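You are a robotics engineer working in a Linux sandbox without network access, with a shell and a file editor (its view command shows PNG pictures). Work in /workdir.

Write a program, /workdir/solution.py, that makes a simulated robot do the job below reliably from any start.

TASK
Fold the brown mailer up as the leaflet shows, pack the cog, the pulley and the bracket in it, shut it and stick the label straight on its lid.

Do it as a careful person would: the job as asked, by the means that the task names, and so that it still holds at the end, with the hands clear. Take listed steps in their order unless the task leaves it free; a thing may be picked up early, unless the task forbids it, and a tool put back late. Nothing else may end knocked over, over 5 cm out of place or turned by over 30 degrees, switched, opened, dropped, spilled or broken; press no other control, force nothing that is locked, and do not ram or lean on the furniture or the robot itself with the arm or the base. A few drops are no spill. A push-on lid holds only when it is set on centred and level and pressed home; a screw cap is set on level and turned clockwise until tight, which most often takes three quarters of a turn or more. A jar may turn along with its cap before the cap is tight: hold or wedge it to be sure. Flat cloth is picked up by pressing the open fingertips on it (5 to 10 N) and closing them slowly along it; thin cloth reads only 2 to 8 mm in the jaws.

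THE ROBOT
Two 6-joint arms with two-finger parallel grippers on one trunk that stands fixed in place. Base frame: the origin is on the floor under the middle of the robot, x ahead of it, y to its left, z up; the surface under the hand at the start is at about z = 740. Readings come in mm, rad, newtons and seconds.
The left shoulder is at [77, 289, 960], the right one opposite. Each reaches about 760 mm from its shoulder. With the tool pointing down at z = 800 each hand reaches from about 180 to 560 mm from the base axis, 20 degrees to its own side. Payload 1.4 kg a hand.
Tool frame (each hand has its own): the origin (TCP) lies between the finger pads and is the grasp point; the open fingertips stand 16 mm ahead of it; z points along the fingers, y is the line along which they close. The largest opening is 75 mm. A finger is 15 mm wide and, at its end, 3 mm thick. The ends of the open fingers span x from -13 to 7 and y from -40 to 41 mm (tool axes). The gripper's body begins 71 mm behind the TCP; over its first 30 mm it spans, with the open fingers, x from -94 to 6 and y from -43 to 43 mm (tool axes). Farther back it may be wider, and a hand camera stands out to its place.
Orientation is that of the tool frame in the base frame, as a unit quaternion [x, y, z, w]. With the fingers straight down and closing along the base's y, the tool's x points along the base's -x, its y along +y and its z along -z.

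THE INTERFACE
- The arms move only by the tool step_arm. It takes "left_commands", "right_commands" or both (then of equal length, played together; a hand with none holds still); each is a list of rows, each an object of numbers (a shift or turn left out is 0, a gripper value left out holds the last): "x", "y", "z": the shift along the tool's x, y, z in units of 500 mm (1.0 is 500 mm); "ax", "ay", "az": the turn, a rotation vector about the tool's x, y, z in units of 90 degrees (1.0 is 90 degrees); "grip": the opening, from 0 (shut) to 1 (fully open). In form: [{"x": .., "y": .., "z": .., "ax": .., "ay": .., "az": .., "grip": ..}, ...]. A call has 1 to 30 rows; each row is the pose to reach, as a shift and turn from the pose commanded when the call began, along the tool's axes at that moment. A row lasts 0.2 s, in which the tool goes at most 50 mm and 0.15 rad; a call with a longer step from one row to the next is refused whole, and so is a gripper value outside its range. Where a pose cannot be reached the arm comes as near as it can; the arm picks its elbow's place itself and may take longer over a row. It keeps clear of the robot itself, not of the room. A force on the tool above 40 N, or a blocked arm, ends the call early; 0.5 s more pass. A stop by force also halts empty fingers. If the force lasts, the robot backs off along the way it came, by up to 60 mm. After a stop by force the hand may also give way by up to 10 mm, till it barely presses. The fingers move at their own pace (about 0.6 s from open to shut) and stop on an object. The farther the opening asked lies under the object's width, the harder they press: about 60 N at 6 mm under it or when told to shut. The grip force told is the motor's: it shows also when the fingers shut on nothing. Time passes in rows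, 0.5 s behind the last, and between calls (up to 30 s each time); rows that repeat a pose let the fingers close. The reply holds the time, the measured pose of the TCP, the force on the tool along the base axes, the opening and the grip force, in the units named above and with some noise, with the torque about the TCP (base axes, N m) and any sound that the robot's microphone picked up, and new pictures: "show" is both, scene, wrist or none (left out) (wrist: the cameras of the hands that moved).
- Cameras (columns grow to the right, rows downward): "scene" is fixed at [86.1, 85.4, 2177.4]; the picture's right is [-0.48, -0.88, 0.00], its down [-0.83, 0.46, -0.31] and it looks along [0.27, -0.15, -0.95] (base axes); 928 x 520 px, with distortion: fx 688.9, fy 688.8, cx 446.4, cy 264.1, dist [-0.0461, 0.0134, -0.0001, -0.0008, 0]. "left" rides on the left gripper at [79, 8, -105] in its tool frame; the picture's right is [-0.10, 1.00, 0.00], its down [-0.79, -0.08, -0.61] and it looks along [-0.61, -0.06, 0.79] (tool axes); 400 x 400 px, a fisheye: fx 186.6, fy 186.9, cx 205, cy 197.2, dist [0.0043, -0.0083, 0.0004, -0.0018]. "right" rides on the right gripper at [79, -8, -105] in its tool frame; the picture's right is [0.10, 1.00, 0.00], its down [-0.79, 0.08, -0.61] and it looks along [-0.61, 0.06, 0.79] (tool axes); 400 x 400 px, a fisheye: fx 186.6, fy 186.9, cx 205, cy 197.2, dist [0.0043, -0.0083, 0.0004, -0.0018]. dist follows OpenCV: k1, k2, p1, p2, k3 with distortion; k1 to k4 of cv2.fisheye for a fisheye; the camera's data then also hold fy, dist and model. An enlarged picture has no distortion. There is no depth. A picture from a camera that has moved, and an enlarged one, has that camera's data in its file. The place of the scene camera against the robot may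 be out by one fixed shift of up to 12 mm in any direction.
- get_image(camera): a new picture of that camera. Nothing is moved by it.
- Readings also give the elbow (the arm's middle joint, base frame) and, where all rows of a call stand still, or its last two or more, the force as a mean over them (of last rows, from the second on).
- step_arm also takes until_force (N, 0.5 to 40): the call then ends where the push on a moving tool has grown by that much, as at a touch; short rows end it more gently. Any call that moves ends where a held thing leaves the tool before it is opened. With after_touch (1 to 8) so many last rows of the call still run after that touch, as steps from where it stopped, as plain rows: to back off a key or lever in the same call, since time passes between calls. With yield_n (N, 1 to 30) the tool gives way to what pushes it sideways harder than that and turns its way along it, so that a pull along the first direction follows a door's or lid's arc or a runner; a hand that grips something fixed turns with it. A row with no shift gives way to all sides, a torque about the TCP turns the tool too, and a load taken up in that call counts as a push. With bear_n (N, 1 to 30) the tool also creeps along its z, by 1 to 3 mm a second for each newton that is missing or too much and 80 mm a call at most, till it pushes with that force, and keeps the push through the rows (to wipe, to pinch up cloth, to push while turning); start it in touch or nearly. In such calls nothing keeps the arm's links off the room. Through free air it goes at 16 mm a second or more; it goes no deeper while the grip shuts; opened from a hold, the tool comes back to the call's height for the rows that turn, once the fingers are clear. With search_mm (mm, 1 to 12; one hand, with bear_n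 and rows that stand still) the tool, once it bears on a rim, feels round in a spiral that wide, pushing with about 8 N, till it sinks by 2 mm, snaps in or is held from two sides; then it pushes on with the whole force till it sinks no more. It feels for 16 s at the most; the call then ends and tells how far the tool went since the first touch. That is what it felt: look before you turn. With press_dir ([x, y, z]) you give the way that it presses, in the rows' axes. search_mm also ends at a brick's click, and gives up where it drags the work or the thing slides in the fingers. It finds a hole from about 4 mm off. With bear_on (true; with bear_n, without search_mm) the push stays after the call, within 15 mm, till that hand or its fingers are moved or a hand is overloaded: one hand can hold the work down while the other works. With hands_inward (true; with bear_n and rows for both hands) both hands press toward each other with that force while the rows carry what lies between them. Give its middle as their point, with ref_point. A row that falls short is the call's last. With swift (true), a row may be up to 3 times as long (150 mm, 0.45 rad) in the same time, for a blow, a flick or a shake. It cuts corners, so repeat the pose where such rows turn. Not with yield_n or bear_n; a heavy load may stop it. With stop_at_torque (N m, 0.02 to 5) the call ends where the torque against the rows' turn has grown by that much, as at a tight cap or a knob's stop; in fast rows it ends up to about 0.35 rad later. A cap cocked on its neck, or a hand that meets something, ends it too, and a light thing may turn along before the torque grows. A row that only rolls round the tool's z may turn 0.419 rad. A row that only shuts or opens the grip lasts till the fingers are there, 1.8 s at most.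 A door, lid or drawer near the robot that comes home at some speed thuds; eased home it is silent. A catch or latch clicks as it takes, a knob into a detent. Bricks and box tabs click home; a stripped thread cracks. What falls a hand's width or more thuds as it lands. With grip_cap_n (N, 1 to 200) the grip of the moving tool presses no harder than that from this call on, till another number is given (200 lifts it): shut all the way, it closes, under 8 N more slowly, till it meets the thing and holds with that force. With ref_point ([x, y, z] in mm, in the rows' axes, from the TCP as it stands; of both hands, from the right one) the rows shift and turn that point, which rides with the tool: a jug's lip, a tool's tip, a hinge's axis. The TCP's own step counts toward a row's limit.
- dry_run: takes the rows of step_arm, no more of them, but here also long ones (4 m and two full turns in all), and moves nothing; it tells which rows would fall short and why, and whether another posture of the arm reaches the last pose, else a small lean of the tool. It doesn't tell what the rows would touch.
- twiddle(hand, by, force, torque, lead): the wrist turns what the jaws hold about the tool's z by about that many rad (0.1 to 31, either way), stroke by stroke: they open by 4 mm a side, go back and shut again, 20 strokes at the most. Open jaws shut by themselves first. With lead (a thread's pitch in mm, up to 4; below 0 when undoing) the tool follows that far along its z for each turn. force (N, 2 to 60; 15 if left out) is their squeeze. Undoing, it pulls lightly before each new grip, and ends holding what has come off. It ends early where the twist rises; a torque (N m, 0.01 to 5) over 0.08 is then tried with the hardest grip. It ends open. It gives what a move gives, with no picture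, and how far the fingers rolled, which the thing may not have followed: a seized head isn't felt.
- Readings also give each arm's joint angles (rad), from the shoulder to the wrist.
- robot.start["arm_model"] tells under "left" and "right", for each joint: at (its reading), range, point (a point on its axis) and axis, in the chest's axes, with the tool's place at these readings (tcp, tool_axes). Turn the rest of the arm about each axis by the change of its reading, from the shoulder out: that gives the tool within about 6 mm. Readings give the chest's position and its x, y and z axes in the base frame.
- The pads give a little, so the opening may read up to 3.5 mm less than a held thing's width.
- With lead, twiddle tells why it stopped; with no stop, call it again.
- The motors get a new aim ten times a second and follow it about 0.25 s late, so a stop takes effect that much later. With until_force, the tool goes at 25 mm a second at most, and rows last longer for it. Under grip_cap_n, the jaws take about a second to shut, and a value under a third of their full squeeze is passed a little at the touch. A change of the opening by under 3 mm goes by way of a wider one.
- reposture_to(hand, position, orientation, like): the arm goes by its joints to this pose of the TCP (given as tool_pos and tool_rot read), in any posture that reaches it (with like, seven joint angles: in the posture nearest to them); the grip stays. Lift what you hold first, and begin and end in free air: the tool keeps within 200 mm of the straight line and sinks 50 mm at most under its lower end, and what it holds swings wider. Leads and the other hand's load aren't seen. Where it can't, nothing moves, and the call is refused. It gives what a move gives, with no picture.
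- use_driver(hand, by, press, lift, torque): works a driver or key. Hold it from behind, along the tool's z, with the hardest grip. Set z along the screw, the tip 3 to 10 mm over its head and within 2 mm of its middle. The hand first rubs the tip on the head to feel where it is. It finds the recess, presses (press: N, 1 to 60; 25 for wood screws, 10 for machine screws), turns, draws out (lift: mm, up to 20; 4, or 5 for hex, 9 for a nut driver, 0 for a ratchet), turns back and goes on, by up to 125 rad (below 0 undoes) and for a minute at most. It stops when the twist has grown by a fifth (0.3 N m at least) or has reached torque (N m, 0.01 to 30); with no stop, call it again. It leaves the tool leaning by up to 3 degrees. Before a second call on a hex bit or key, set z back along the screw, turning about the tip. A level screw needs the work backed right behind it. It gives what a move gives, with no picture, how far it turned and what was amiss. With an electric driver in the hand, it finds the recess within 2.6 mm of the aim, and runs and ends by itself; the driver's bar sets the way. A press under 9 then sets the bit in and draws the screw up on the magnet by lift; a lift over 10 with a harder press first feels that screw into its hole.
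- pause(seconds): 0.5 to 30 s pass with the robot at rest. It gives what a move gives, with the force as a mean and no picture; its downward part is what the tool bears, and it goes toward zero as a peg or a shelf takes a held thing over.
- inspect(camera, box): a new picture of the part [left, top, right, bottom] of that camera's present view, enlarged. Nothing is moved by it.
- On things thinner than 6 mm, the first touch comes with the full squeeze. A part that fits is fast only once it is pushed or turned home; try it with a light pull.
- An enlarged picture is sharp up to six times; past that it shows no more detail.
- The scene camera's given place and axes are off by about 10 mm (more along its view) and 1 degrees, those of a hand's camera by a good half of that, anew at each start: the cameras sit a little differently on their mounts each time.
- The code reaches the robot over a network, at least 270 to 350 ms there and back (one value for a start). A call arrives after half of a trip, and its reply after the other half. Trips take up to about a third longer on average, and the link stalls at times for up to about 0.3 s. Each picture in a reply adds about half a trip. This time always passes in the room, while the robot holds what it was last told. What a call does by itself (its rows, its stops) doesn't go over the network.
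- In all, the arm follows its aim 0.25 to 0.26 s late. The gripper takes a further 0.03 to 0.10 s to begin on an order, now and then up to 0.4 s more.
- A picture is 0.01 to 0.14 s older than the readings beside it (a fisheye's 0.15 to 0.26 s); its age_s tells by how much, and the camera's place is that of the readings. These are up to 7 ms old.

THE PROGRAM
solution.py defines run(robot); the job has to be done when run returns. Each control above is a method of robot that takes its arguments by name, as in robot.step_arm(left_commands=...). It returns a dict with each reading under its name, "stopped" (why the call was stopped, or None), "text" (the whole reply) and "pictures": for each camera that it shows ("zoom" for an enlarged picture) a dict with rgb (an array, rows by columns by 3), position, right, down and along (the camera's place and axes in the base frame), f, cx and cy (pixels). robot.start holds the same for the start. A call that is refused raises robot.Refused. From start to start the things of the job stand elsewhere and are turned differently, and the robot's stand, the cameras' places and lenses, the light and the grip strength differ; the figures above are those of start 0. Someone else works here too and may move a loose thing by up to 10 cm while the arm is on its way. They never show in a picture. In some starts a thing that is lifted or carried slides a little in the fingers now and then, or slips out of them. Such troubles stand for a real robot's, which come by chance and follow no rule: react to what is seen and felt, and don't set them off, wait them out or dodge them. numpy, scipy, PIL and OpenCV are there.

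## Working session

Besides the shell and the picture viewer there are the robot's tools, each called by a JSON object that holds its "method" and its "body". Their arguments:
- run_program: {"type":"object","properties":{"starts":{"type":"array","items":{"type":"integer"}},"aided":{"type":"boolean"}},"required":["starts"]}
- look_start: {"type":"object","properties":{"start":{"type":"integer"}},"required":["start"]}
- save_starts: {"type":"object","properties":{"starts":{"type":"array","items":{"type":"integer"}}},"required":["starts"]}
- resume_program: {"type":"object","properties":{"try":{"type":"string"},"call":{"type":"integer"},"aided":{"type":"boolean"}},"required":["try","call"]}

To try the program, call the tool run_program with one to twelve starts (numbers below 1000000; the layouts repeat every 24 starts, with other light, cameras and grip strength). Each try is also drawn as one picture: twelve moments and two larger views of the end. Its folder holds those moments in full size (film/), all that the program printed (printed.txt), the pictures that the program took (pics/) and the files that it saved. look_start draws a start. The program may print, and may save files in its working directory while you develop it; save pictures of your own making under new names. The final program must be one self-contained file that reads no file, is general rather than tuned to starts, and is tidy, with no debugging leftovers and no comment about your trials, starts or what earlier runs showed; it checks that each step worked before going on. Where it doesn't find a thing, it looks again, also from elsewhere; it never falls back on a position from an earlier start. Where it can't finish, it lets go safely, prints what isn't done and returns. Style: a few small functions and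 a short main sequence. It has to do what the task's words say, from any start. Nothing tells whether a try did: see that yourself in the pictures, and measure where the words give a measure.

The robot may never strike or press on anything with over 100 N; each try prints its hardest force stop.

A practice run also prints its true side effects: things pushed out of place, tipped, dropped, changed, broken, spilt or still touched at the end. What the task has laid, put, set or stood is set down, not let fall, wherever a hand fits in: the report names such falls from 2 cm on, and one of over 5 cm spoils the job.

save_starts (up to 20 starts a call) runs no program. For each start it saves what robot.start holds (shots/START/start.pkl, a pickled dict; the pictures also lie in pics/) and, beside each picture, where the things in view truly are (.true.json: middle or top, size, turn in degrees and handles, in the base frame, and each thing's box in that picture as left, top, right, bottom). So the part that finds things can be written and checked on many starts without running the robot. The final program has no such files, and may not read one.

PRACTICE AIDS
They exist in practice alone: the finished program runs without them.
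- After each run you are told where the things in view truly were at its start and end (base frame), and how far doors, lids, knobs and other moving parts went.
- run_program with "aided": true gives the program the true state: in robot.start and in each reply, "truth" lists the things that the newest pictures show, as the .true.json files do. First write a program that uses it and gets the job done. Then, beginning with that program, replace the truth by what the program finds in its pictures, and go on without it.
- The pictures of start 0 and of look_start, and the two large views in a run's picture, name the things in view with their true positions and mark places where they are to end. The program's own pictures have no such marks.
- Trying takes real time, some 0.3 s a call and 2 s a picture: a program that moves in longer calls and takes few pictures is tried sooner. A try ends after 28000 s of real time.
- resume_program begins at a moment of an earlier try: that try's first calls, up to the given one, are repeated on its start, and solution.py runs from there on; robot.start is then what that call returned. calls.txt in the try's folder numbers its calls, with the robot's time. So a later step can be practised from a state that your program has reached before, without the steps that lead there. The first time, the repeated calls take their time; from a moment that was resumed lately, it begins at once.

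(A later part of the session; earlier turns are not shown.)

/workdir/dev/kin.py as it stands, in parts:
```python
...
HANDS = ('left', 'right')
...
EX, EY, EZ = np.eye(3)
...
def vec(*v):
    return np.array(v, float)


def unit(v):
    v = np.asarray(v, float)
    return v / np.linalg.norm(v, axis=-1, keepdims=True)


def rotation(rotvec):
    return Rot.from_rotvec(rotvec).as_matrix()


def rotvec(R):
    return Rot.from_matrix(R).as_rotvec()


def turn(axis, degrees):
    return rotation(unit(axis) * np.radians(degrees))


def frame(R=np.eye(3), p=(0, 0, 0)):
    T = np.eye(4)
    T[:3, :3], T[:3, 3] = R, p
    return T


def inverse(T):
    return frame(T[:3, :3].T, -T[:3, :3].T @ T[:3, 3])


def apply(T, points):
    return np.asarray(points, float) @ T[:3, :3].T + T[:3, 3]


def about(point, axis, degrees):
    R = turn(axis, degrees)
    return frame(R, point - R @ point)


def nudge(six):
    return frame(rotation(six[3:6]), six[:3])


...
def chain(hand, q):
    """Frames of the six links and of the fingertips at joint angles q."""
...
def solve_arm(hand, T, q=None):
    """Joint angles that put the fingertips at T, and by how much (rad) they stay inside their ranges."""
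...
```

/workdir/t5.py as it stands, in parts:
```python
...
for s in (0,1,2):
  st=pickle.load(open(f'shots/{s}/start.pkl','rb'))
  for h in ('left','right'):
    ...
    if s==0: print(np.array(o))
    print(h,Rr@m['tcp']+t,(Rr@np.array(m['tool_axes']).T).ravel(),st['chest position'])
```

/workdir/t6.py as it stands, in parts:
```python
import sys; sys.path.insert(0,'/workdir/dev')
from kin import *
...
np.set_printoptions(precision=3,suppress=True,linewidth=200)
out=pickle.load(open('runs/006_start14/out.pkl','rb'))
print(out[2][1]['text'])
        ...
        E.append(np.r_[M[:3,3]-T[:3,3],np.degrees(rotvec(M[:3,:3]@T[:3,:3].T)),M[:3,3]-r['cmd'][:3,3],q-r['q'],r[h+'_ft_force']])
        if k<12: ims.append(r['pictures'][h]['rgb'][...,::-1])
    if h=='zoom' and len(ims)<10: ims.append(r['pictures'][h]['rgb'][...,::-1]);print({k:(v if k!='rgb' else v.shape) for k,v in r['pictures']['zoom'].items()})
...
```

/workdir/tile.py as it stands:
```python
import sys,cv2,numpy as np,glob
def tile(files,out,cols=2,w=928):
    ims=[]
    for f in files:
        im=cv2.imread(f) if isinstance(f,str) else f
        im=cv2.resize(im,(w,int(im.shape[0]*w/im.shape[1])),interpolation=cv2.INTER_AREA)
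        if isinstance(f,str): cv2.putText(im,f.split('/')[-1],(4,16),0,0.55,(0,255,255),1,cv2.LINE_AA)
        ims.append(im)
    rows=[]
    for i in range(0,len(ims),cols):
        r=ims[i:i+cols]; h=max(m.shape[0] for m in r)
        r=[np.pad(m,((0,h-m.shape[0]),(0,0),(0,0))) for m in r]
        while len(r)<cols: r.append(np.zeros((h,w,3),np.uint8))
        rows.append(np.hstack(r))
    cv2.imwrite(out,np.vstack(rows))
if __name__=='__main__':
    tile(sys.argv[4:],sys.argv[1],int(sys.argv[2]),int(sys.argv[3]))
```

View /workdir/v/a.jpg

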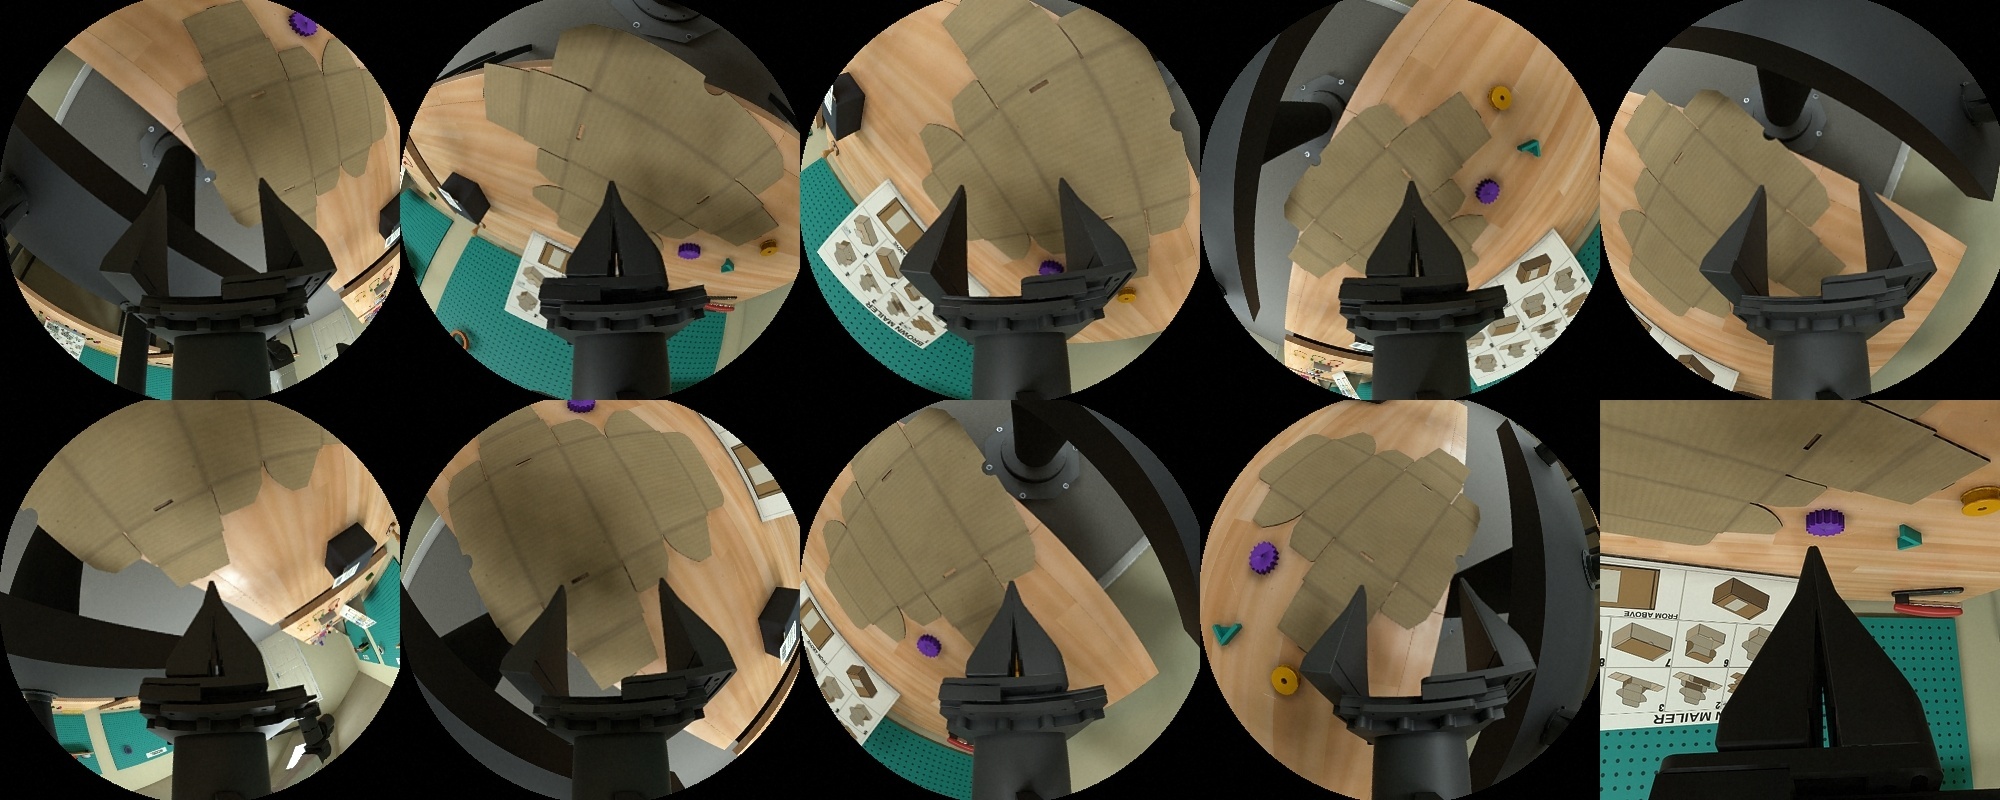

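```bash
cd /workdir/dev; cat > box.py <<'E'
from kin import *
import cv2
from scipy.optimize import least_squares

# ---------------------------------------------------------------- the mailer
# Box frame: origin on the table under the middle of the floor panel, x to the right wall, y to the lid.
TABLE = 740.0
CARD = 2.8
HALF_LENGTH, HALF_DEPTH, WALL = 93.2, 51.5, 68.0
EAR_FOLD, WING_FOLD, LID_FOLD, TUCK_FOLD = 89.9, 82.2, 119.5, 219.3


def mirrored(points, sx, sy):
    points = np.array(points, float) * (sx, sy)
    return points if sx * sy > 0 else points[::-1]


def both_halves(right_half):
    return np.vstack([right_half, mirrored(right_half, -1, 1)])


def cut_panels():
    """Each panel of the flat blank: its parent, a point on its crease, the crease's axis and its outline."""
    ear = [(89.9, 54.4), (133, 54.4), (136.8, 58), (136.8, 100.9), (112.5, 115.3), (89.9, 116.9)]
    wing = [(82.2, 121.6), (91.4, 122.7), (101.2, 126.1), (111.2, 132.1), (120.9, 140), (130.5, 150.5),
            (140.4, 163.6), (140.4, 190.8), (82.2, 212.1)]
    notch = [(0, -108.2), (6, -109.3), (9.6, -113), (10.9, -119.3)]
    panels = {
        'floor': (None, None, None, both_halves([(HALF_LENGTH, -HALF_DEPTH), (HALF_LENGTH, HALF_DEPTH)])),
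        'front': ('floor', (0, -HALF_DEPTH), -EX, both_halves(notch + [(90.5, -119.3), (90.5, -HALF_DEPTH)])[:-1]),
        'back': ('floor', (0, HALF_DEPTH), EX, both_halves([(90.5, HALF_DEPTH), (90.5, LID_FOLD)])),
        'lid': ('back', (0, LID_FOLD), EX, both_halves([(WING_FOLD, LID_FOLD), (WING_FOLD, TUCK_FOLD)])),
        'tuck': ('lid', (0, TUCK_FOLD), EX, both_halves(
            [(77, TUCK_FOLD), (77, 256.6), (75.4, 266), (69.8, 274.6), (61.4, 280.2), (51.6, 282.1)])),
    }
    for s, side in ((-1, 'left'), (1, 'right')):
        def add(name, parent, fold, outline, sy=1):
            panels[f'{side} {name}'] = (parent, (s * fold, 0), -s * EY, mirrored(outline, s, sy))
        add('front ear', 'front', EAR_FOLD, ear, -1)
        add('back ear', 'back', EAR_FOLD, ear)
        add('outer', 'floor', HALF_LENGTH, [(93.2, -52.7), (161.3, -52.7), (161.3, 52.7), (93.2, 52.7)])
        add('top', f'{side} outer', 161.3, [(161.3, -49), (168.1, -48.7), (168.1, 48.7), (161.3, 49)])
        add('inner', f'{side} top', 168.1, [(168.1, -48.7), (232.5, -45.6), (232.5, -9.7), (235.4, -8.4),
                                            (235.4, 8.4), (232.5, 9.7), (232.5, 45.6), (168.1, 48.7)])
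        add('wing', 'lid', WING_FOLD, wing)
    return panels


PANELS = cut_panels()


def panel_frames(folds):
    """Where each panel's flat coordinates go, in the box frame, with the creases at these angles."""
    frames = {'floor': np.eye(4)}
    for name, (parent, point, axis, _) in list(PANELS.items())[1:]:
        frames[name] = frames[parent] @ about(vec(*point, CARD / 2), axis, folds.get(name, 0.0))
    return frames


def on_blank(points):
    return np.array([any(cv2.pointPolygonTest(np.float32(panel[3]), (float(x), float(y)), False) >= 0
                         for panel in PANELS.values()) for x, y in points])


def rim(outline, step):
    """Points spread along a counter-clockwise outline, and their outward normals."""
    points, normals = [], []
    for a, b in zip(outline, np.roll(outline, -1, 0)):
        n = int(np.linalg.norm(b - a) / step)
        for t in (np.arange(n) + 0.5) / max(n, 1):
            points.append(a + t * (b - a))
            normals.append(unit((b[1] - a[1], a[0] - b[0])))
    return np.reshape(points, (-1, 2)), np.reshape(normals, (-1, 2))


def blank_rim():
    points, normals = map(np.vstack, zip(*(rim(panel[3], 5) for panel in PANELS.values())))
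    free = ~on_blank(points + normals) & ~on_blank(points + 10 * normals)
    return np.pad(points[free], ((0, 0), (0, 1))), np.pad(normals[free], ((0, 0), (0, 1)))


RIM, RIM_NORMALS = blank_rim()
E
cat > cam.py <<'E'
from box import *

# ---------------------------------------------------------------- pictures
class View:
    """A picture with its lens and the pose of its camera."""

    def __init__(self, picture, pose=None):
        self.rgb = picture['rgb'].astype(np.float32)
        self.focal = vec(picture['f'], picture.get('fy', picture['f']))
        self.centre = vec(picture['cx'], picture['cy'])
        self.dist = np.asarray(picture.get('dist', np.zeros(5)), float)
        self.fisheye = picture.get('model') == 'fisheye'
        axes = np.column_stack([picture[k] for k in ('right', 'down', 'along')])
        self.pose = frame(Rot.from_matrix(axes).as_matrix(), picture['position']) if pose is None else pose

    def project(self, points, pose=None):
        p = apply(inverse(self.pose if pose is None else pose), points)
        k = self.dist
        if self.fisheye:
            r = np.hypot(p[..., 0], p[..., 1]) + 1e-9
            a = np.arctan2(r, p[..., 2])
            a2 = np.minimum(a * a, 1.8)
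            xy = p[..., :2] * (a * (1 + a2 * (k[0] + a2 * (k[1] + a2 * (k[2] + a2 * k[3])))) / r)[..., None]
        else:
            x, y = p[..., 0] / p[..., 2], p[..., 1] / p[..., 2]
            r2 = np.minimum(x * x + y * y, 3.0)
            s = 1 + r2 * (k[0] + r2 * (k[1] + r2 * k[4]))
            xy = np.stack([x * s + 2 * k[2] * x * y + k[3] * (r2 + 2 * x * x),
                           y * s + k[2] * (r2 + 2 * y * y) + 2 * k[3] * x * y], -1)
        return xy * self.focal + self.centre

    def holds(self, pixels, margin=3):
        size = vec(*self.rgb.shape[1::-1])
        inside = np.all((pixels >= margin) & (pixels <= size - 1 - margin), -1)
        if self.fisheye:
            inside &= np.linalg.norm(pixels - self.centre, axis=-1) < size[0] / 2 - margin
        return inside

    def chroma(self, blur=0.8):
        log = np.log(cv2.GaussianBlur(self.rgb, (0, 0), blur) + 4)
        return log[..., :2] - log[..., 1:]


def sample(image, pixels):
    return cv2.remap(image, np.float32(pixels), None, cv2.INTER_LINEAR, borderMode=cv2.BORDER_REPLICATE)


def across(view, points, along, outward):
    """Pixels of edge points, and the picture's directions across the edge, pointing outward."""
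    at = view.project(points)
    t = view.project(points + 0.5 * along) - at
    n = unit(np.column_stack([t[:, 1], -t[:, 0]]) + 1e-9)
    sign = np.sign(np.sum(n * (view.project(points + 0.5 * outward) - at), 1))
    return at, n * sign[:, None]


def step_along(score, at, normals, reach, width):
    """Where along each line a score map falls from high to low, and how clearly."""
    s = np.arange(-reach - width, reach + width + 0.01, 0.5)
    total = np.cumsum(sample(score, at[:, None] + normals[:, None] * s[None, :, None]), 1)
    w = int(2 * width)
    drop = (2 * total[:, w:-w] - total[:, :-2 * w] - total[:, 2 * w:]) / w
    return peak(drop, s[w:-w] + 0.25)


def peak(rows, s):
    i = np.clip(rows.argmax(1), 1, rows.shape[1] - 2)
    a, b, c = (rows[np.arange(len(rows)), i + d] for d in (-1, 0, 1))
    shift = np.clip(0.5 * (a - c) / np.minimum(a - 2 * b + c, -1e-9), -1, 1)
    return s[i] + shift * (s[1] - s[0]), np.where((b >= a) & (b >= c), b, 0.0)


def sharpest(view, at, normals, reach):
    """Where along each line the colour changes most, and by how much."""
    s = np.arange(-reach - 1, reach + 1.01, 0.5)
    line = sample(view.rgb, at[:, None] + normals[:, None] * s[None, :, None])
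    change = np.linalg.norm(line[:, 4:] - line[:, :-4], axis=2) / (np.linalg.norm(line.mean(1), axis=1)[:, None] + 20)
    return peak(change, s[2:-2])


def card_colour(view, box):
    grid = np.mgrid[-80:81:10, -90:200:10].reshape(2, -1).T
    pixels = view.project(apply(box, np.pad(grid, ((0, 0), (0, 1)))))
    pixels = pixels[view.holds(pixels)][None]
    lit = sample(view.rgb, pixels)[0, :, 0] > 70
    return np.median(sample(view.chroma(), pixels)[0][lit], 0)


def card_map(view, colour):
    d = (view.chroma() - colour) / vec(0.05, 0.11)
    return np.float32(1 / (1 + np.sum(d * d, -1) ** 2)) * (view.rgb[..., 0] > 35)


def blank_edges(view, box, card, reach):
    """Points of the flat blank's outline (box frame), the pixels where they show, and the edge's normals there."""
    eye = apply(inverse(box), view.pose[:3, 3])
    far_side = np.sum((eye - RIM) * RIM_NORMALS, 1) < 0
    points = RIM + np.outer(far_side, CARD * EZ)
    outward = RIM_NORMALS @ box[:3, :3].T
    at, normals = across(view, apply(box, points), np.cross(EZ, outward), outward)
    offset, clear = step_along(card, at, normals, reach, max(3, reach // 2))
    found = at + normals * offset[:, None]
    if reach <= 4:
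        offset, change = sharpest(view, found, normals, 1.5)
        found, clear = found + normals * offset[:, None], clear * (change > 0)
    beyond = sample(view.rgb, (found + 3 * normals)[None])[0]
    within = sample(view.rgb, (found - 3 * normals)[None])[0]
    good = (clear > 0.4) & view.holds(found, 6) & (beyond[:, 0] > 0.7 * within[:, 0])
    return points[good], found[good], normals[good]


def edge_errors(view, pose, box, edges):
    points, found, normals = edges
    return np.sum((view.project(apply(box, points), pose) - found) * normals, 1)


def place_camera(view, box, reaches=(24, 16, 12, 8, 6, 4, 3, 3)):
    """Move the view's camera till the flat blank at this pose fits the picture. Gives the edges that agree."""
    first = view.pose
    for reach in reaches:
        edges = blank_edges(view, box, card_map(view, card_colour(view, box)), reach)
        def errors(six):
            return np.r_[edge_errors(view, first @ nudge(six), box, edges) / (reach / 8), six / vec(8, 8, 8, .08, .08, .08)]
        start = inverse(first) @ view.pose
        fit = least_squares(errors, np.r_[start[:3, 3], rotvec(start[:3, :3])], loss='cauchy', x_scale=vec(1, 1, 1, .005, .005, .005))
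        view.pose = first @ nudge(fit.x)
    agree = np.abs(edge_errors(view, view.pose, box, edges)) < 1.2
    return tuple(e[agree] for e in edges)
E
cat > dbg.py <<'E'
from cam import *
import json,pickle,os,sys
np.set_printoptions(precision=2,suppress=True,linewidth=200)
NAMES={'front wall':'front','back wall':'back','lid':'lid','tuck flap':'tuck'}
for s in HANDS: NAMES.update({f'{s} front ear':f'{s} front ear',f'{s} back ear':f'{s} back ear',f'{s} outer wall':f'{s} outer',f'{s} wall top':f'{s} top',f'{s} inner wall':f'{s} inner',f'{s} lid wing':f'{s} wing'})
PIV={'front':(0,-51.5),'back':(0,51.5),'lid':(0,119.5),'tuck':(0,219.3)}
for sg,s in ((-1,'left'),(1,'right')): PIV.update({f'{s} front ear':(sg*89.9,-86.3),f'{s} back ear':(sg*89.9,86.3),f'{s} outer':(sg*93.2,0),f'{s} top':(sg*161.3,0),f'{s} inner':(sg*168.1,0),f'{s} wing':(sg*82.1,167.7)})
def true_folds(truth):
    return {NAMES[t['name'][13:]]:t['now'] for t in truth if 'now' in t and t['name'].startswith('brown')}
def true_box(truth,flat=True):
    m=[t for t in truth if t['name']=='brown mailer'][0]
    A=[(0,0)];B=[m['centre'][:2]]
    for t in truth:
        if 'pivot' in t and t['name'].startswith('brown'):
            n=NAMES[t['name'][13:]]
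            if flat or PANELS[n][0]=='floor': A.append(PIV[n]);B.append(t['pivot'][:2])
    A=np.pad(np.array(A,float),((0,0),(0,1)));B=np.array(B)
    f=lambda x:frame(turn(EZ,x[2]),(x[0],x[1],TABLE))
    r=least_squares(lambda x:np.r_[(apply(f(x),A)[:,:2]-B).ravel(),x[2]-m['yaw']],[*m['centre'][:2],m['yaw']])
    return f(r.x)
def xyyaw(B): return np.r_[B[:2,3],np.degrees(np.arctan2(B[1,0],B[0,0]))]
def draw_box(view,box,folds={},s=2,im=None,col=(0,255,255)):
    if im is None: im=cv2.resize(view.rgb[...,::-1].astype(np.uint8),None,fx=s,fy=s,interpolation=cv2.INTER_CUBIC)
    F=panel_frames(folds)
    for n,p in PANELS.items():
        o=p[3]; pts=np.vstack([a+np.linspace(0,1,8)[:,None]*(b-a) for a,b in zip(o,np.roll(o,-1,0))])
        px=view.project(apply(box@F[n],np.c_[pts,np.full(len(pts),CARD/2)]))
        cv2.polylines(im,[np.int32(((px+.5)*s-.5)*16)],True,col,1,cv2.LINE_AA,4)
    return im
E
cd ..; cat > t7.py <<'E'
import sys; sys.path.insert(0,'/workdir/dev')
from dbg import *
from tile import tile
import time
for run in ('006_start14','006_start23'):
  out=pickle.load(open(f'runs/{run}/out.pkl','rb'))
  B=true_box(out[1][1]['truth']);print(xyyaw(B))
  ims=[];D=[];t0=time.time()
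  for k,(h,r) in enumerate(out):
    if h in HANDS:
        v=View(r['pictures'][h]);P0=v.pose
        try: e=place_camera(v,B)
        except Exception as ex: print(ex);continue
        d=inverse(P0)@v.pose
        err=edge_errors(v,v.pose,B,e)
        if k%6==0: print(h,len(e[0]),round(err.std(),2),v.pose[:3,3]-P0[:3,3],np.degrees(rotvec(v.pose[:3,:3]@P0[:3,:3].T)))
        if k<9: ims.append(draw_box(v,B))
        D.append((h,r,P0,v.pose,e))
  print(time.time()-t0)
  pickle.dump((B,D),open(f'runs/{run}/fit.pkl','wb'))
tile(ims,'v/a.jpg',3,660)
E
python3 t7.py
```

```text
[ 342.49   29.22 -108.5 ]
left 136 0.25 [-9.34 -4.27 -3.03] [ 0.   -3.13 -1.4 ]
left 103 0.27 [-3.63 -7.88 -7.25] [ 1.08 -2.51 -1.59]
left 177 0.34 [-8.3  -1.18 -1.13] [-0.16 -3.34 -1.23]
left 107 0.21 [-4.59 -5.89  2.1 ] [ 1.02 -2.44 -0.38]
left 156 0.19 [-11.42 -10.11  -6.41] [ 1.19 -3.62 -1.23]
right 121 0.28 [-8.87  1.69 -3.25] [ 1.34 -0.65 -1.56]
right 56 0.31 [-8.32  0.55 -3.24] [ 1.17  0.1  -1.11]
right 126 0.47 [-3.14 -5.63 -2.24] [ 0.55 -1.04 -1.92]
right 114 0.28 [-9.71  4.69 -0.42] [ 0.78 -0.78 -1.6 ]
right 132 0.3 [-8.82  1.83 -7.69] [ 1.8  -2.36 -1.33]
10.112021684646606
[ 360.68 -120.51  -79.24]
left 74 0.18 [-15.24  -5.23 -12.61] [-1.31 -0.41  2.26]
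left 165 0.31 [ -9.59 -18.45 -13.24] [-2.56 -1.66  2.56]
left 159 0.27 [ -0.84 -15.64  -9.37] [-2.97 -1.83  2.38]
left 143 0.21 [ -4.11 -14.01  -0.57] [-1.28 -0.42  1.71]
left 75 0.2 [ 2.1  -3.6  -9.47] [-1.37 -2.92  2.48]
right 138 0.22 [-0.44 13.2   8.33] [-0.16 -0.69 -2.9 ]
right 79 0.23 [-10.11 -18.88   4.49] [ 1.12 -0.9  -3.04]
right 217 0.21 [-17.08 -11.11   5.71] [ 1.54 -2.2  -2.92]
right 150 0.28 [-8.56 12.51  7.  ] [ 1.35 -0.15 -2.72]
right 112 0.22 [-15.18 -15.61  -7.39] [ 2.22  0.15 -2.17]
10.788861989974976
```

View /workdir/v/a.jpg

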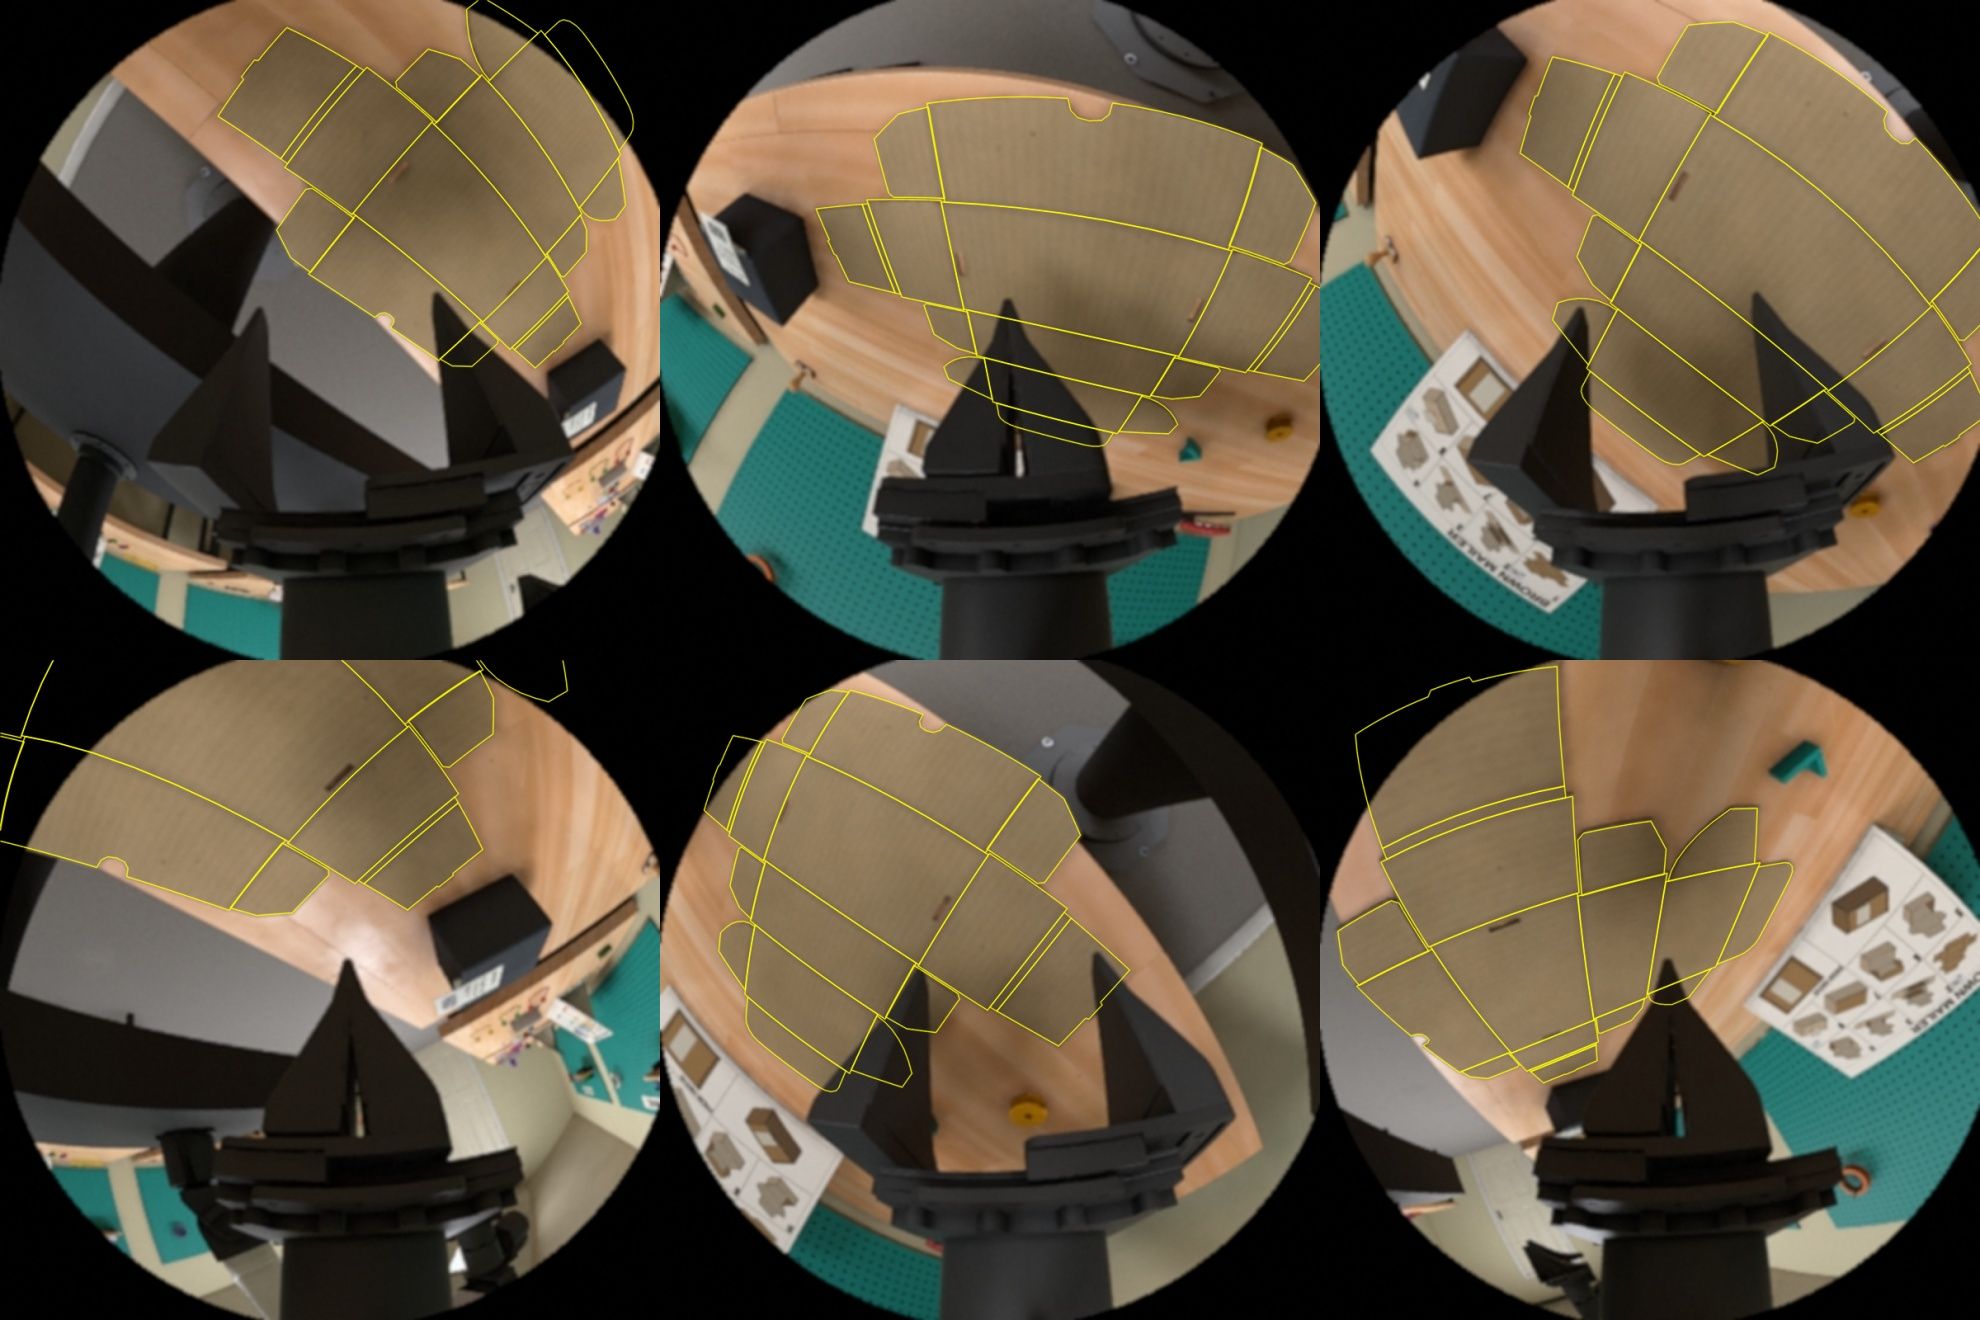

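```bash
cd /workdir; cat > t8.py <<'E'
import sys; sys.path.insert(0,'/workdir/dev')
from dbg import *
def grav(h,q):
    P,A,T=chain(h,q)
    ms=[(1.47,(P[1]+P[2])/2,1),(.98,(P[2]+P[3])/2,2),(.47,P[4],3),(.40,P[5],4),(.75,apply(T,(-44,0,-85)),5)]
    return np.array([sum(m*9.81e-3*np.cross(c-P[j],-EZ)@A[j] for m,c,l in ms if l>=j) for j in range(6)])
for run in ('006_start14','006_start23'):
  B,D=pickle.load(open(f'runs/{run}/fit.pkl','rb'))
  for hand in HANDS:
    S=[]
    for h,r,P0,P,e in D:
        if h!=hand or len(e[0])<95: continue
        M=frame(Rot.from_quat(r[h+'_tool_rot']).as_matrix(),r[h+'_tool_pos'])@frame(p=TIP)
        q=solve_arm(h,M,np.delete(r[h+'_joint angles'],2))[0]
        S.append((q,grav(h,q),P,inverse(M)@P0))
    mount=S[0][3]
    print(run,hand,len(S),mount[:3,3],np.std([s[3][:3,3] for s in S],0))
    for name,act in (('off',[1,1,0,0,0,0]),('off+sag',[1,1,1,0,0,0]),('+lash',[1,1,1,0,0,1]),('+gain',[1,1,1,1,0,0]),('+base',[1,1,1,0,1,0]),('all',[1,1,1,1,1,1])):
        sig=np.array([[.03]*6,[5,5,5,.01,.01,.01],[.003,.003,.003,.01,.01,.01],[.01]*6,[3,3,3,.01,.01,.01],[.005]*6])*np.array(act)[:,None]
        def res(x,raw=False):
            p=x.reshape(6,6)*sig;o=[]
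            for q,g,P,_ in S:
                T=nudge(p[4])@chain(hand,q+p[0]+p[2]*g+p[3]*(q-Q_REST)+p[5]*np.tanh(g/.1))[2]
                Tm=P@inverse(mount@nudge(p[1]))
                o.append(np.r_[Tm[:3,3]-T[:3,3],np.degrees(rotvec(Tm[:3,:3]@T[:3,:3].T))])
            if raw: return np.array(o)
            return np.r_[(np.array(o)/[.5,.5,.5,.15,.15,.15]).ravel(),x]
        f=least_squares(res,np.zeros(36),loss='soft_l1',max_nfev=12)
        print('  ',name,res(f.x,True).std(0))
        if name in('off+sag','all'):
            p=f.x.reshape(6,6)*sig; print('      off',np.degrees(p[0]),'mount',p[1,:3],np.degrees(p[1,3:]),'sag',np.degrees(p[2]))
            if name=='all': print('      gain%',100*p[3],'base',p[4,:3],np.degrees(p[4,3:]),'lash',np.degrees(p[5]))
E
python3 t8.py
```

```text
006_start14 left 29 [  78.36    8.66 -120.84] [0.64 0.81 0.27]
   off [1.35 1.57 1.22 0.46 0.35 0.19]
   off+sag [1.16 1.55 0.82 0.43 0.38 0.19]
      off [ 1.43 -1.33  1.05 -2.87  2.02  0.21] mount [-5.28 -2.53 -4.11] [-0.58  0.05  0.13] sag [ 0.    0.08  0.14 -0.01 -0.37  0.  ]
   +lash [1.14 1.54 0.83 0.43 0.36 0.18]
   +gain [1.2  1.38 0.85 0.4  0.38 0.19]
   +base [0.76 0.66 0.35 0.17 0.12 0.15]
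   all [0.76 0.67 0.35 0.16 0.11 0.14]
      off [-0.85  0.67 -0.24 -1.73  1.55 -0.6 ] mount [-5.19 -3.83 -2.92] [-0.65  0.02  0.24] sag [-0.    0.04  0.05  0.34  0.12 -0.  ]
      gain% [-0.16 -0.03  0.02  0.31 -0.23 -0.01] base [ 6.11 -4.57 -2.66] [-0.18 -1.26 -1.33] lash [-0.    0.02 -0.01  0.06  0.09  0.  ]
006_start14 right 25 [  79.53   -7.81 -120.8 ] [0.29 0.34 0.22]
   off [1.04 1.11 1.16 0.33 0.25 0.19]
   off+sag [0.82 1.05 0.92 0.33 0.16 0.2 ]
      off [ 0.48 -1.3   1.19 -2.14  0.33  1.92] mount [ 0.81 -0.96 -4.08] [-0.33 -0.28 -0.03] sag [0.   0.06 0.07 0.25 0.34 0.  ]
   +lash [0.82 1.04 0.93 0.33 0.16 0.2 ]
   +gain [0.78 0.8  0.8  0.29 0.18 0.18]
   +base [0.6  0.75 0.63 0.15 0.12 0.14]
   all [0.58 0.71 0.54 0.16 0.11 0.14]
      off [-0.43  0.57  0.69 -1.64 -0.07  1.54] mount [ 1.04 -1.2  -3.96] [-0.37 -0.19  0.  ] sag [-0.   -0.06 -0.05  0.51  0.08 -0.  ]
      gain% [-0.05  0.76 -0.53  0.15  0.18 -0.05] base [ 2.89 -0.84 -1.95] [-0.08 -0.58  0.38] lash [0.   0.01 0.02 0.08 0.11 0.  ]
006_start23 left 28 [  80.17    7.2  -120.95] [0.82 0.61 0.38]
   off [2.39 2.75 2.27 0.38 0.3  0.2 ]
   off+sag [2.12 2.62 1.69 0.51 0.25 0.21]
      off [ 0.9  -2.65  2.43 -4.62  0.81  3.08] mount [-4.39  0.19  4.94] [-0.12  0.33  0.09] sag [ 0.    0.13  0.25 -0.46  0.41  0.  ]
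   +lash [2.08 2.36 1.48 0.48 0.29 0.21]
   +gain [1.78 2.06 1.62 0.53 0.28 0.22]
   +base [1.07 0.95 0.79 0.17 0.14 0.15]
   all [1.06 0.89 0.69 0.15 0.16 0.15]
      off [-0.39  0.79  0.75 -3.48 -0.09  2.51] mount [-3.7  -1.45  7.25] [-0.01  0.19  0.05] sag [-0.   -0.01 -0.06  0.15 -0.12 -0.  ]
      gain% [ 0.05  0.46 -0.12  0.03  0.17 -0.02] base [ 2.87  4.94 -1.54] [ 0.17 -1.02 -0.28] lash [-0.    0.02  0.02  0.18  0.18  0.  ]
006_start23 right 29 [  78.64   -8.01 -119.87] [0.27 0.35 0.21]
   off [1.65 1.07 1.31 0.23 0.18 0.17]
   off+sag [1.08 1.01 0.77 0.19 0.21 0.16]
      off [-0.19 -2.29  1.57 -1.69 -0.49  2.72] mount [  6.72  -5.32 -13.54] [-0.05 -0.48 -0.25] sag [0.   0.12 0.04 0.46 0.68 0.  ]
   +lash [1.16 0.99 0.76 0.19 0.18 0.16]
   +gain [0.65 0.89 0.73 0.17 0.23 0.19]
   +base [0.64 0.86 0.35 0.11 0.14 0.14]
   all [0.55 0.82 0.32 0.11 0.12 0.14]
      off [-0.7  -0.11  0.48 -1.33 -0.84  2.68] mount [  6.73  -4.41 -14.28] [ 0.01 -0.49 -0.25] sag [-0.   -0.    0.02  0.2   0.4  -0.  ]
      gain% [-0.28  0.11 -0.63 -0.5  -0.25 -0.02] base [ 6.29 -2.38 -3.92] [ 0.02 -0.76  0.51] lash [ 0.   -0.    0.01  0.12  0.02  0.  ]
```

```bash
cd /workdir; cat > t9.py <<'E'
import sys; sys.path.insert(0,'/workdir/dev')
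from dbg import *
from tile import tile
ims=[]
for s in (0,1,2,3,4,5,6,7,8,14,16,23):
    st=pickle.load(open(f'shots/{s}/start.pkl','rb'))
    for h in HANDS:
        v=View(st['pictures'][h]);M=frame(Rot.from_quat(st[h+'_tool_rot']).as_matrix(),st[h+'_tool_pos'])
        print(s,h,(inverse(M)@v.pose)[:3,3],v.focal,v.centre) if s in(0,1,2,14,23) else 0
        im=cv2.resize(v.rgb[...,::-1].astype(np.uint8),None,fx=2,fy=2)
        for p in v.project(apply(M,[(6,38,16),(6,-38,16)])): cv2.circle(im,np.int32(p*2+1),3,(0,255,255),1)
        cv2.putText(im,f'{s} {h}',(200,330),0,.7,(255,255,255),2)
        ims.append(im[300:700,150:690])
tile(ims,'v/a.jpg',6,330)
def chain2(hand,q,G):
    s = SIDE[hand];y = 300 * s
    joints = (((60, y, 919), -s * EZ), ((80, y, 960), EY), ((80, y, 1224), EY),((325, y, 1284), EY), ((325, y, 1210), s * EX), ((325, y, 1175), s * EZ))
    T=np.eye(4)
    for (p, axis), angle,g in zip(joints, (q - Q_REST),G):
        T = T @ frame(p=p)@nudge(g)@frame(rotation(axis*angle))@frame(p=-vec(*p))
    return T @ frame(np.diag([-1.0, 1, -1]), (281, y, 1043.7 - TIP[2]))
for run in ('006_start14','006_start23'):
  B,D=pickle.load(open(f'runs/{run}/fit.pkl','rb'))
  for hand in HANDS:
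    S=[]
    for h,r,P0,P,e in D:
        if h!=hand or len(e[0])<95: continue
        M=frame(Rot.from_quat(r[h+'_tool_rot']).as_matrix(),r[h+'_tool_pos'])@frame(p=TIP)
        q=solve_arm(h,M,np.delete(r[h+'_joint angles'],2))[0]
        S.append((q,np.delete(r[h+'_joint angles'],2),P,inverse(M)@P0,P0))
    mount=frame(Rot.from_matrix([s[3][:3,:3] for s in S]).mean().as_matrix(),np.mean([s[3][:3,3] for s in S],0))
    print(run,hand,np.degrees(np.std([rotvec(mount[:3,:3].T@s[3][:3,:3]) for s in S],0)))
    S=[s+(solve_arm(hand,s[4]@inverse(mount),s[0])[0],) for s in S]
    for k in (0,1,5):
        sig=np.array([[3,3,3,.02,.02,.02]]*6+[[6,6,6,.01,.01,.01]])
        def res(x,raw=False):
            p=x.reshape(7,6)*sig;o=[]
            for s in S:
                T=chain2(hand,s[k],p)
                Tm=s[2]@inverse(mount@nudge(p[6]))
                o.append(np.r_[Tm[:3,3]-T[:3,3],np.degrees(rotvec(Tm[:3,:3]@T[:3,:3].T))])
            if raw: return np.array(o)
            return np.r_[(np.array(o)/[.5,.5,.5,.15,.15,.15]).ravel(),x]
        f=least_squares(res,np.zeros(42),loss='soft_l1',max_nfev=8)
        r=res(f.x,True);print('  ',k,r.std(0),np.median(np.abs(r),0)*1.48)
    p=f.x.reshape(7,6)*sig;print(np.c_[p[:,:3],np.degrees(p[:,3:])].ravel())
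E
python3 t9.py
```

```text
0 left [  80.52    7.84 -104.73] [186.6 186.9] [205.  197.2]
0 right [  78.99   -7.24 -104.77] [186.6 186.9] [205.  197.2]
1 left [  78.09    7.63 -104.91] [186.6 186.9] [205.  197.2]
1 right [  79.64   -8.12 -104.82] [186.6 186.9] [205.  197.2]
2 left [  79.84    8.6  -104.71] [186.6 186.9] [205.  197.2]
2 right [  79.02   -7.32 -104.77] [186.6 186.9] [205.  197.2]
14 left [  78.67    6.99 -104.66] [186.6 186.9] [205.  197.2]
14 right [  79.42   -7.7  -104.83] [186.6 186.9] [205.  197.2]
23 left [  78.96    9.01 -104.7 ] [186.6 186.9] [205.  197.2]
23 right [  78.53   -7.78 -104.06] [186.6 186.9] [205.  197.2]
006_start14 left [0.06 0.05 0.05]
   0 [0.61 0.65 0.45 0.21 0.15 0.17] [0.69 0.58 0.3  0.2  0.17 0.13]
   1 [0.71 0.63 0.38 0.2  0.17 0.17] [0.67 0.35 0.31 0.2  0.16 0.16]
   5 [0.73 0.62 0.42 0.2  0.16 0.18] [0.65 0.45 0.42 0.18 0.15 0.16]
[-5.86 -2.53 -2.26 -0.03 -1.13 -0.29 -1.43  0.06 -2.2   0.05  0.84 -0.29  1.5   0.04 -0.74 -0.05 -0.17  0.07 -0.13  0.04 -1.3  -0.2  -0.98 -0.12  0.16  0.04  2.45  0.86 -0.95 -0.07  0.2   1.09  0.15
  0.75  0.26 -0.47 -4.15 -2.47 -3.52 -0.63 -0.02  0.23]
006_start14 right [0.05 0.05 0.05]
   0 [0.65 0.73 0.52 0.22 0.16 0.13] [0.55 0.66 0.27 0.16 0.13 0.12]
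   1 [0.99 0.88 0.74 0.28 0.14 0.14] [0.94 0.87 0.71 0.22 0.12 0.11]
   5 [0.74 0.75 0.52 0.21 0.16 0.13] [0.62 0.7  0.35 0.17 0.14 0.12]
[-2.6   1.29 -1.07 -0.28 -0.35 -0.01 -2.65  0.   -1.06 -0.11  0.25 -0.01  0.44  0.01 -1.25  0.03 -0.05 -0.1  -0.8   0.01 -1.43  0.16 -0.83 -0.04  1.1   0.    1.51  0.06 -0.61  0.18  1.12  0.82  0.66
 -0.01  0.16 -1.39  1.36 -0.63 -4.56 -0.3  -0.24  0.2 ]
006_start23 left [0.05 0.04 0.05]
   0 [0.97 1.08 0.88 0.19 0.17 0.14] [0.74 0.95 1.29 0.15 0.18 0.16]
   1 [0.96 0.97 0.67 0.2  0.17 0.15] [0.38 0.91 0.49 0.2  0.19 0.15]
   5 [0.98 1.02 0.56 0.18 0.16 0.15] [0.52 0.87 0.54 0.15 0.14 0.15]
[-11.66  -0.13  -2.89   0.47  -0.88  -0.15  -0.37   0.91  -2.79   0.45   0.35  -0.2    0.8    0.89   0.65  -0.33  -0.19   0.15  -2.17   0.88  -1.86  -0.5   -1.57  -0.02   1.29   0.89   1.01  -0.06
  -0.83  -0.19   1.31  -0.38  -1.8   -0.02   0.09   2.45  -4.57  -0.56   4.86  -0.06   0.26  -0.02]
006_start23 right [0.05 0.04 0.05]
   0 [1.06 1.69 0.72 0.34 0.44 0.19] [1.05 1.58 0.57 0.31 0.46 0.31]
   1 [1.08 1.52 0.64 0.32 0.39 0.18] [1.29 1.45 0.61 0.29 0.55 0.23]
   5 [1.01 1.44 0.63 0.29 0.35 0.18] [1.15 1.44 0.47 0.28 0.41 0.1 ]
[ -1.43  -0.71  -0.41  -0.06  -0.2   -0.11  -1.16   0.09  -0.4    0.19  -0.01  -0.11  -0.19   0.08  -0.07   0.05   0.12  -0.07  -0.74   0.09  -1.02   0.28  -0.4   -0.25  -0.8    0.08   0.46   0.19
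  -0.55  -0.58  -0.79   0.63   1.54   0.14  -0.34  -1.45   6.5   -5.41 -11.99  -0.1   -0.34   0.04]
```

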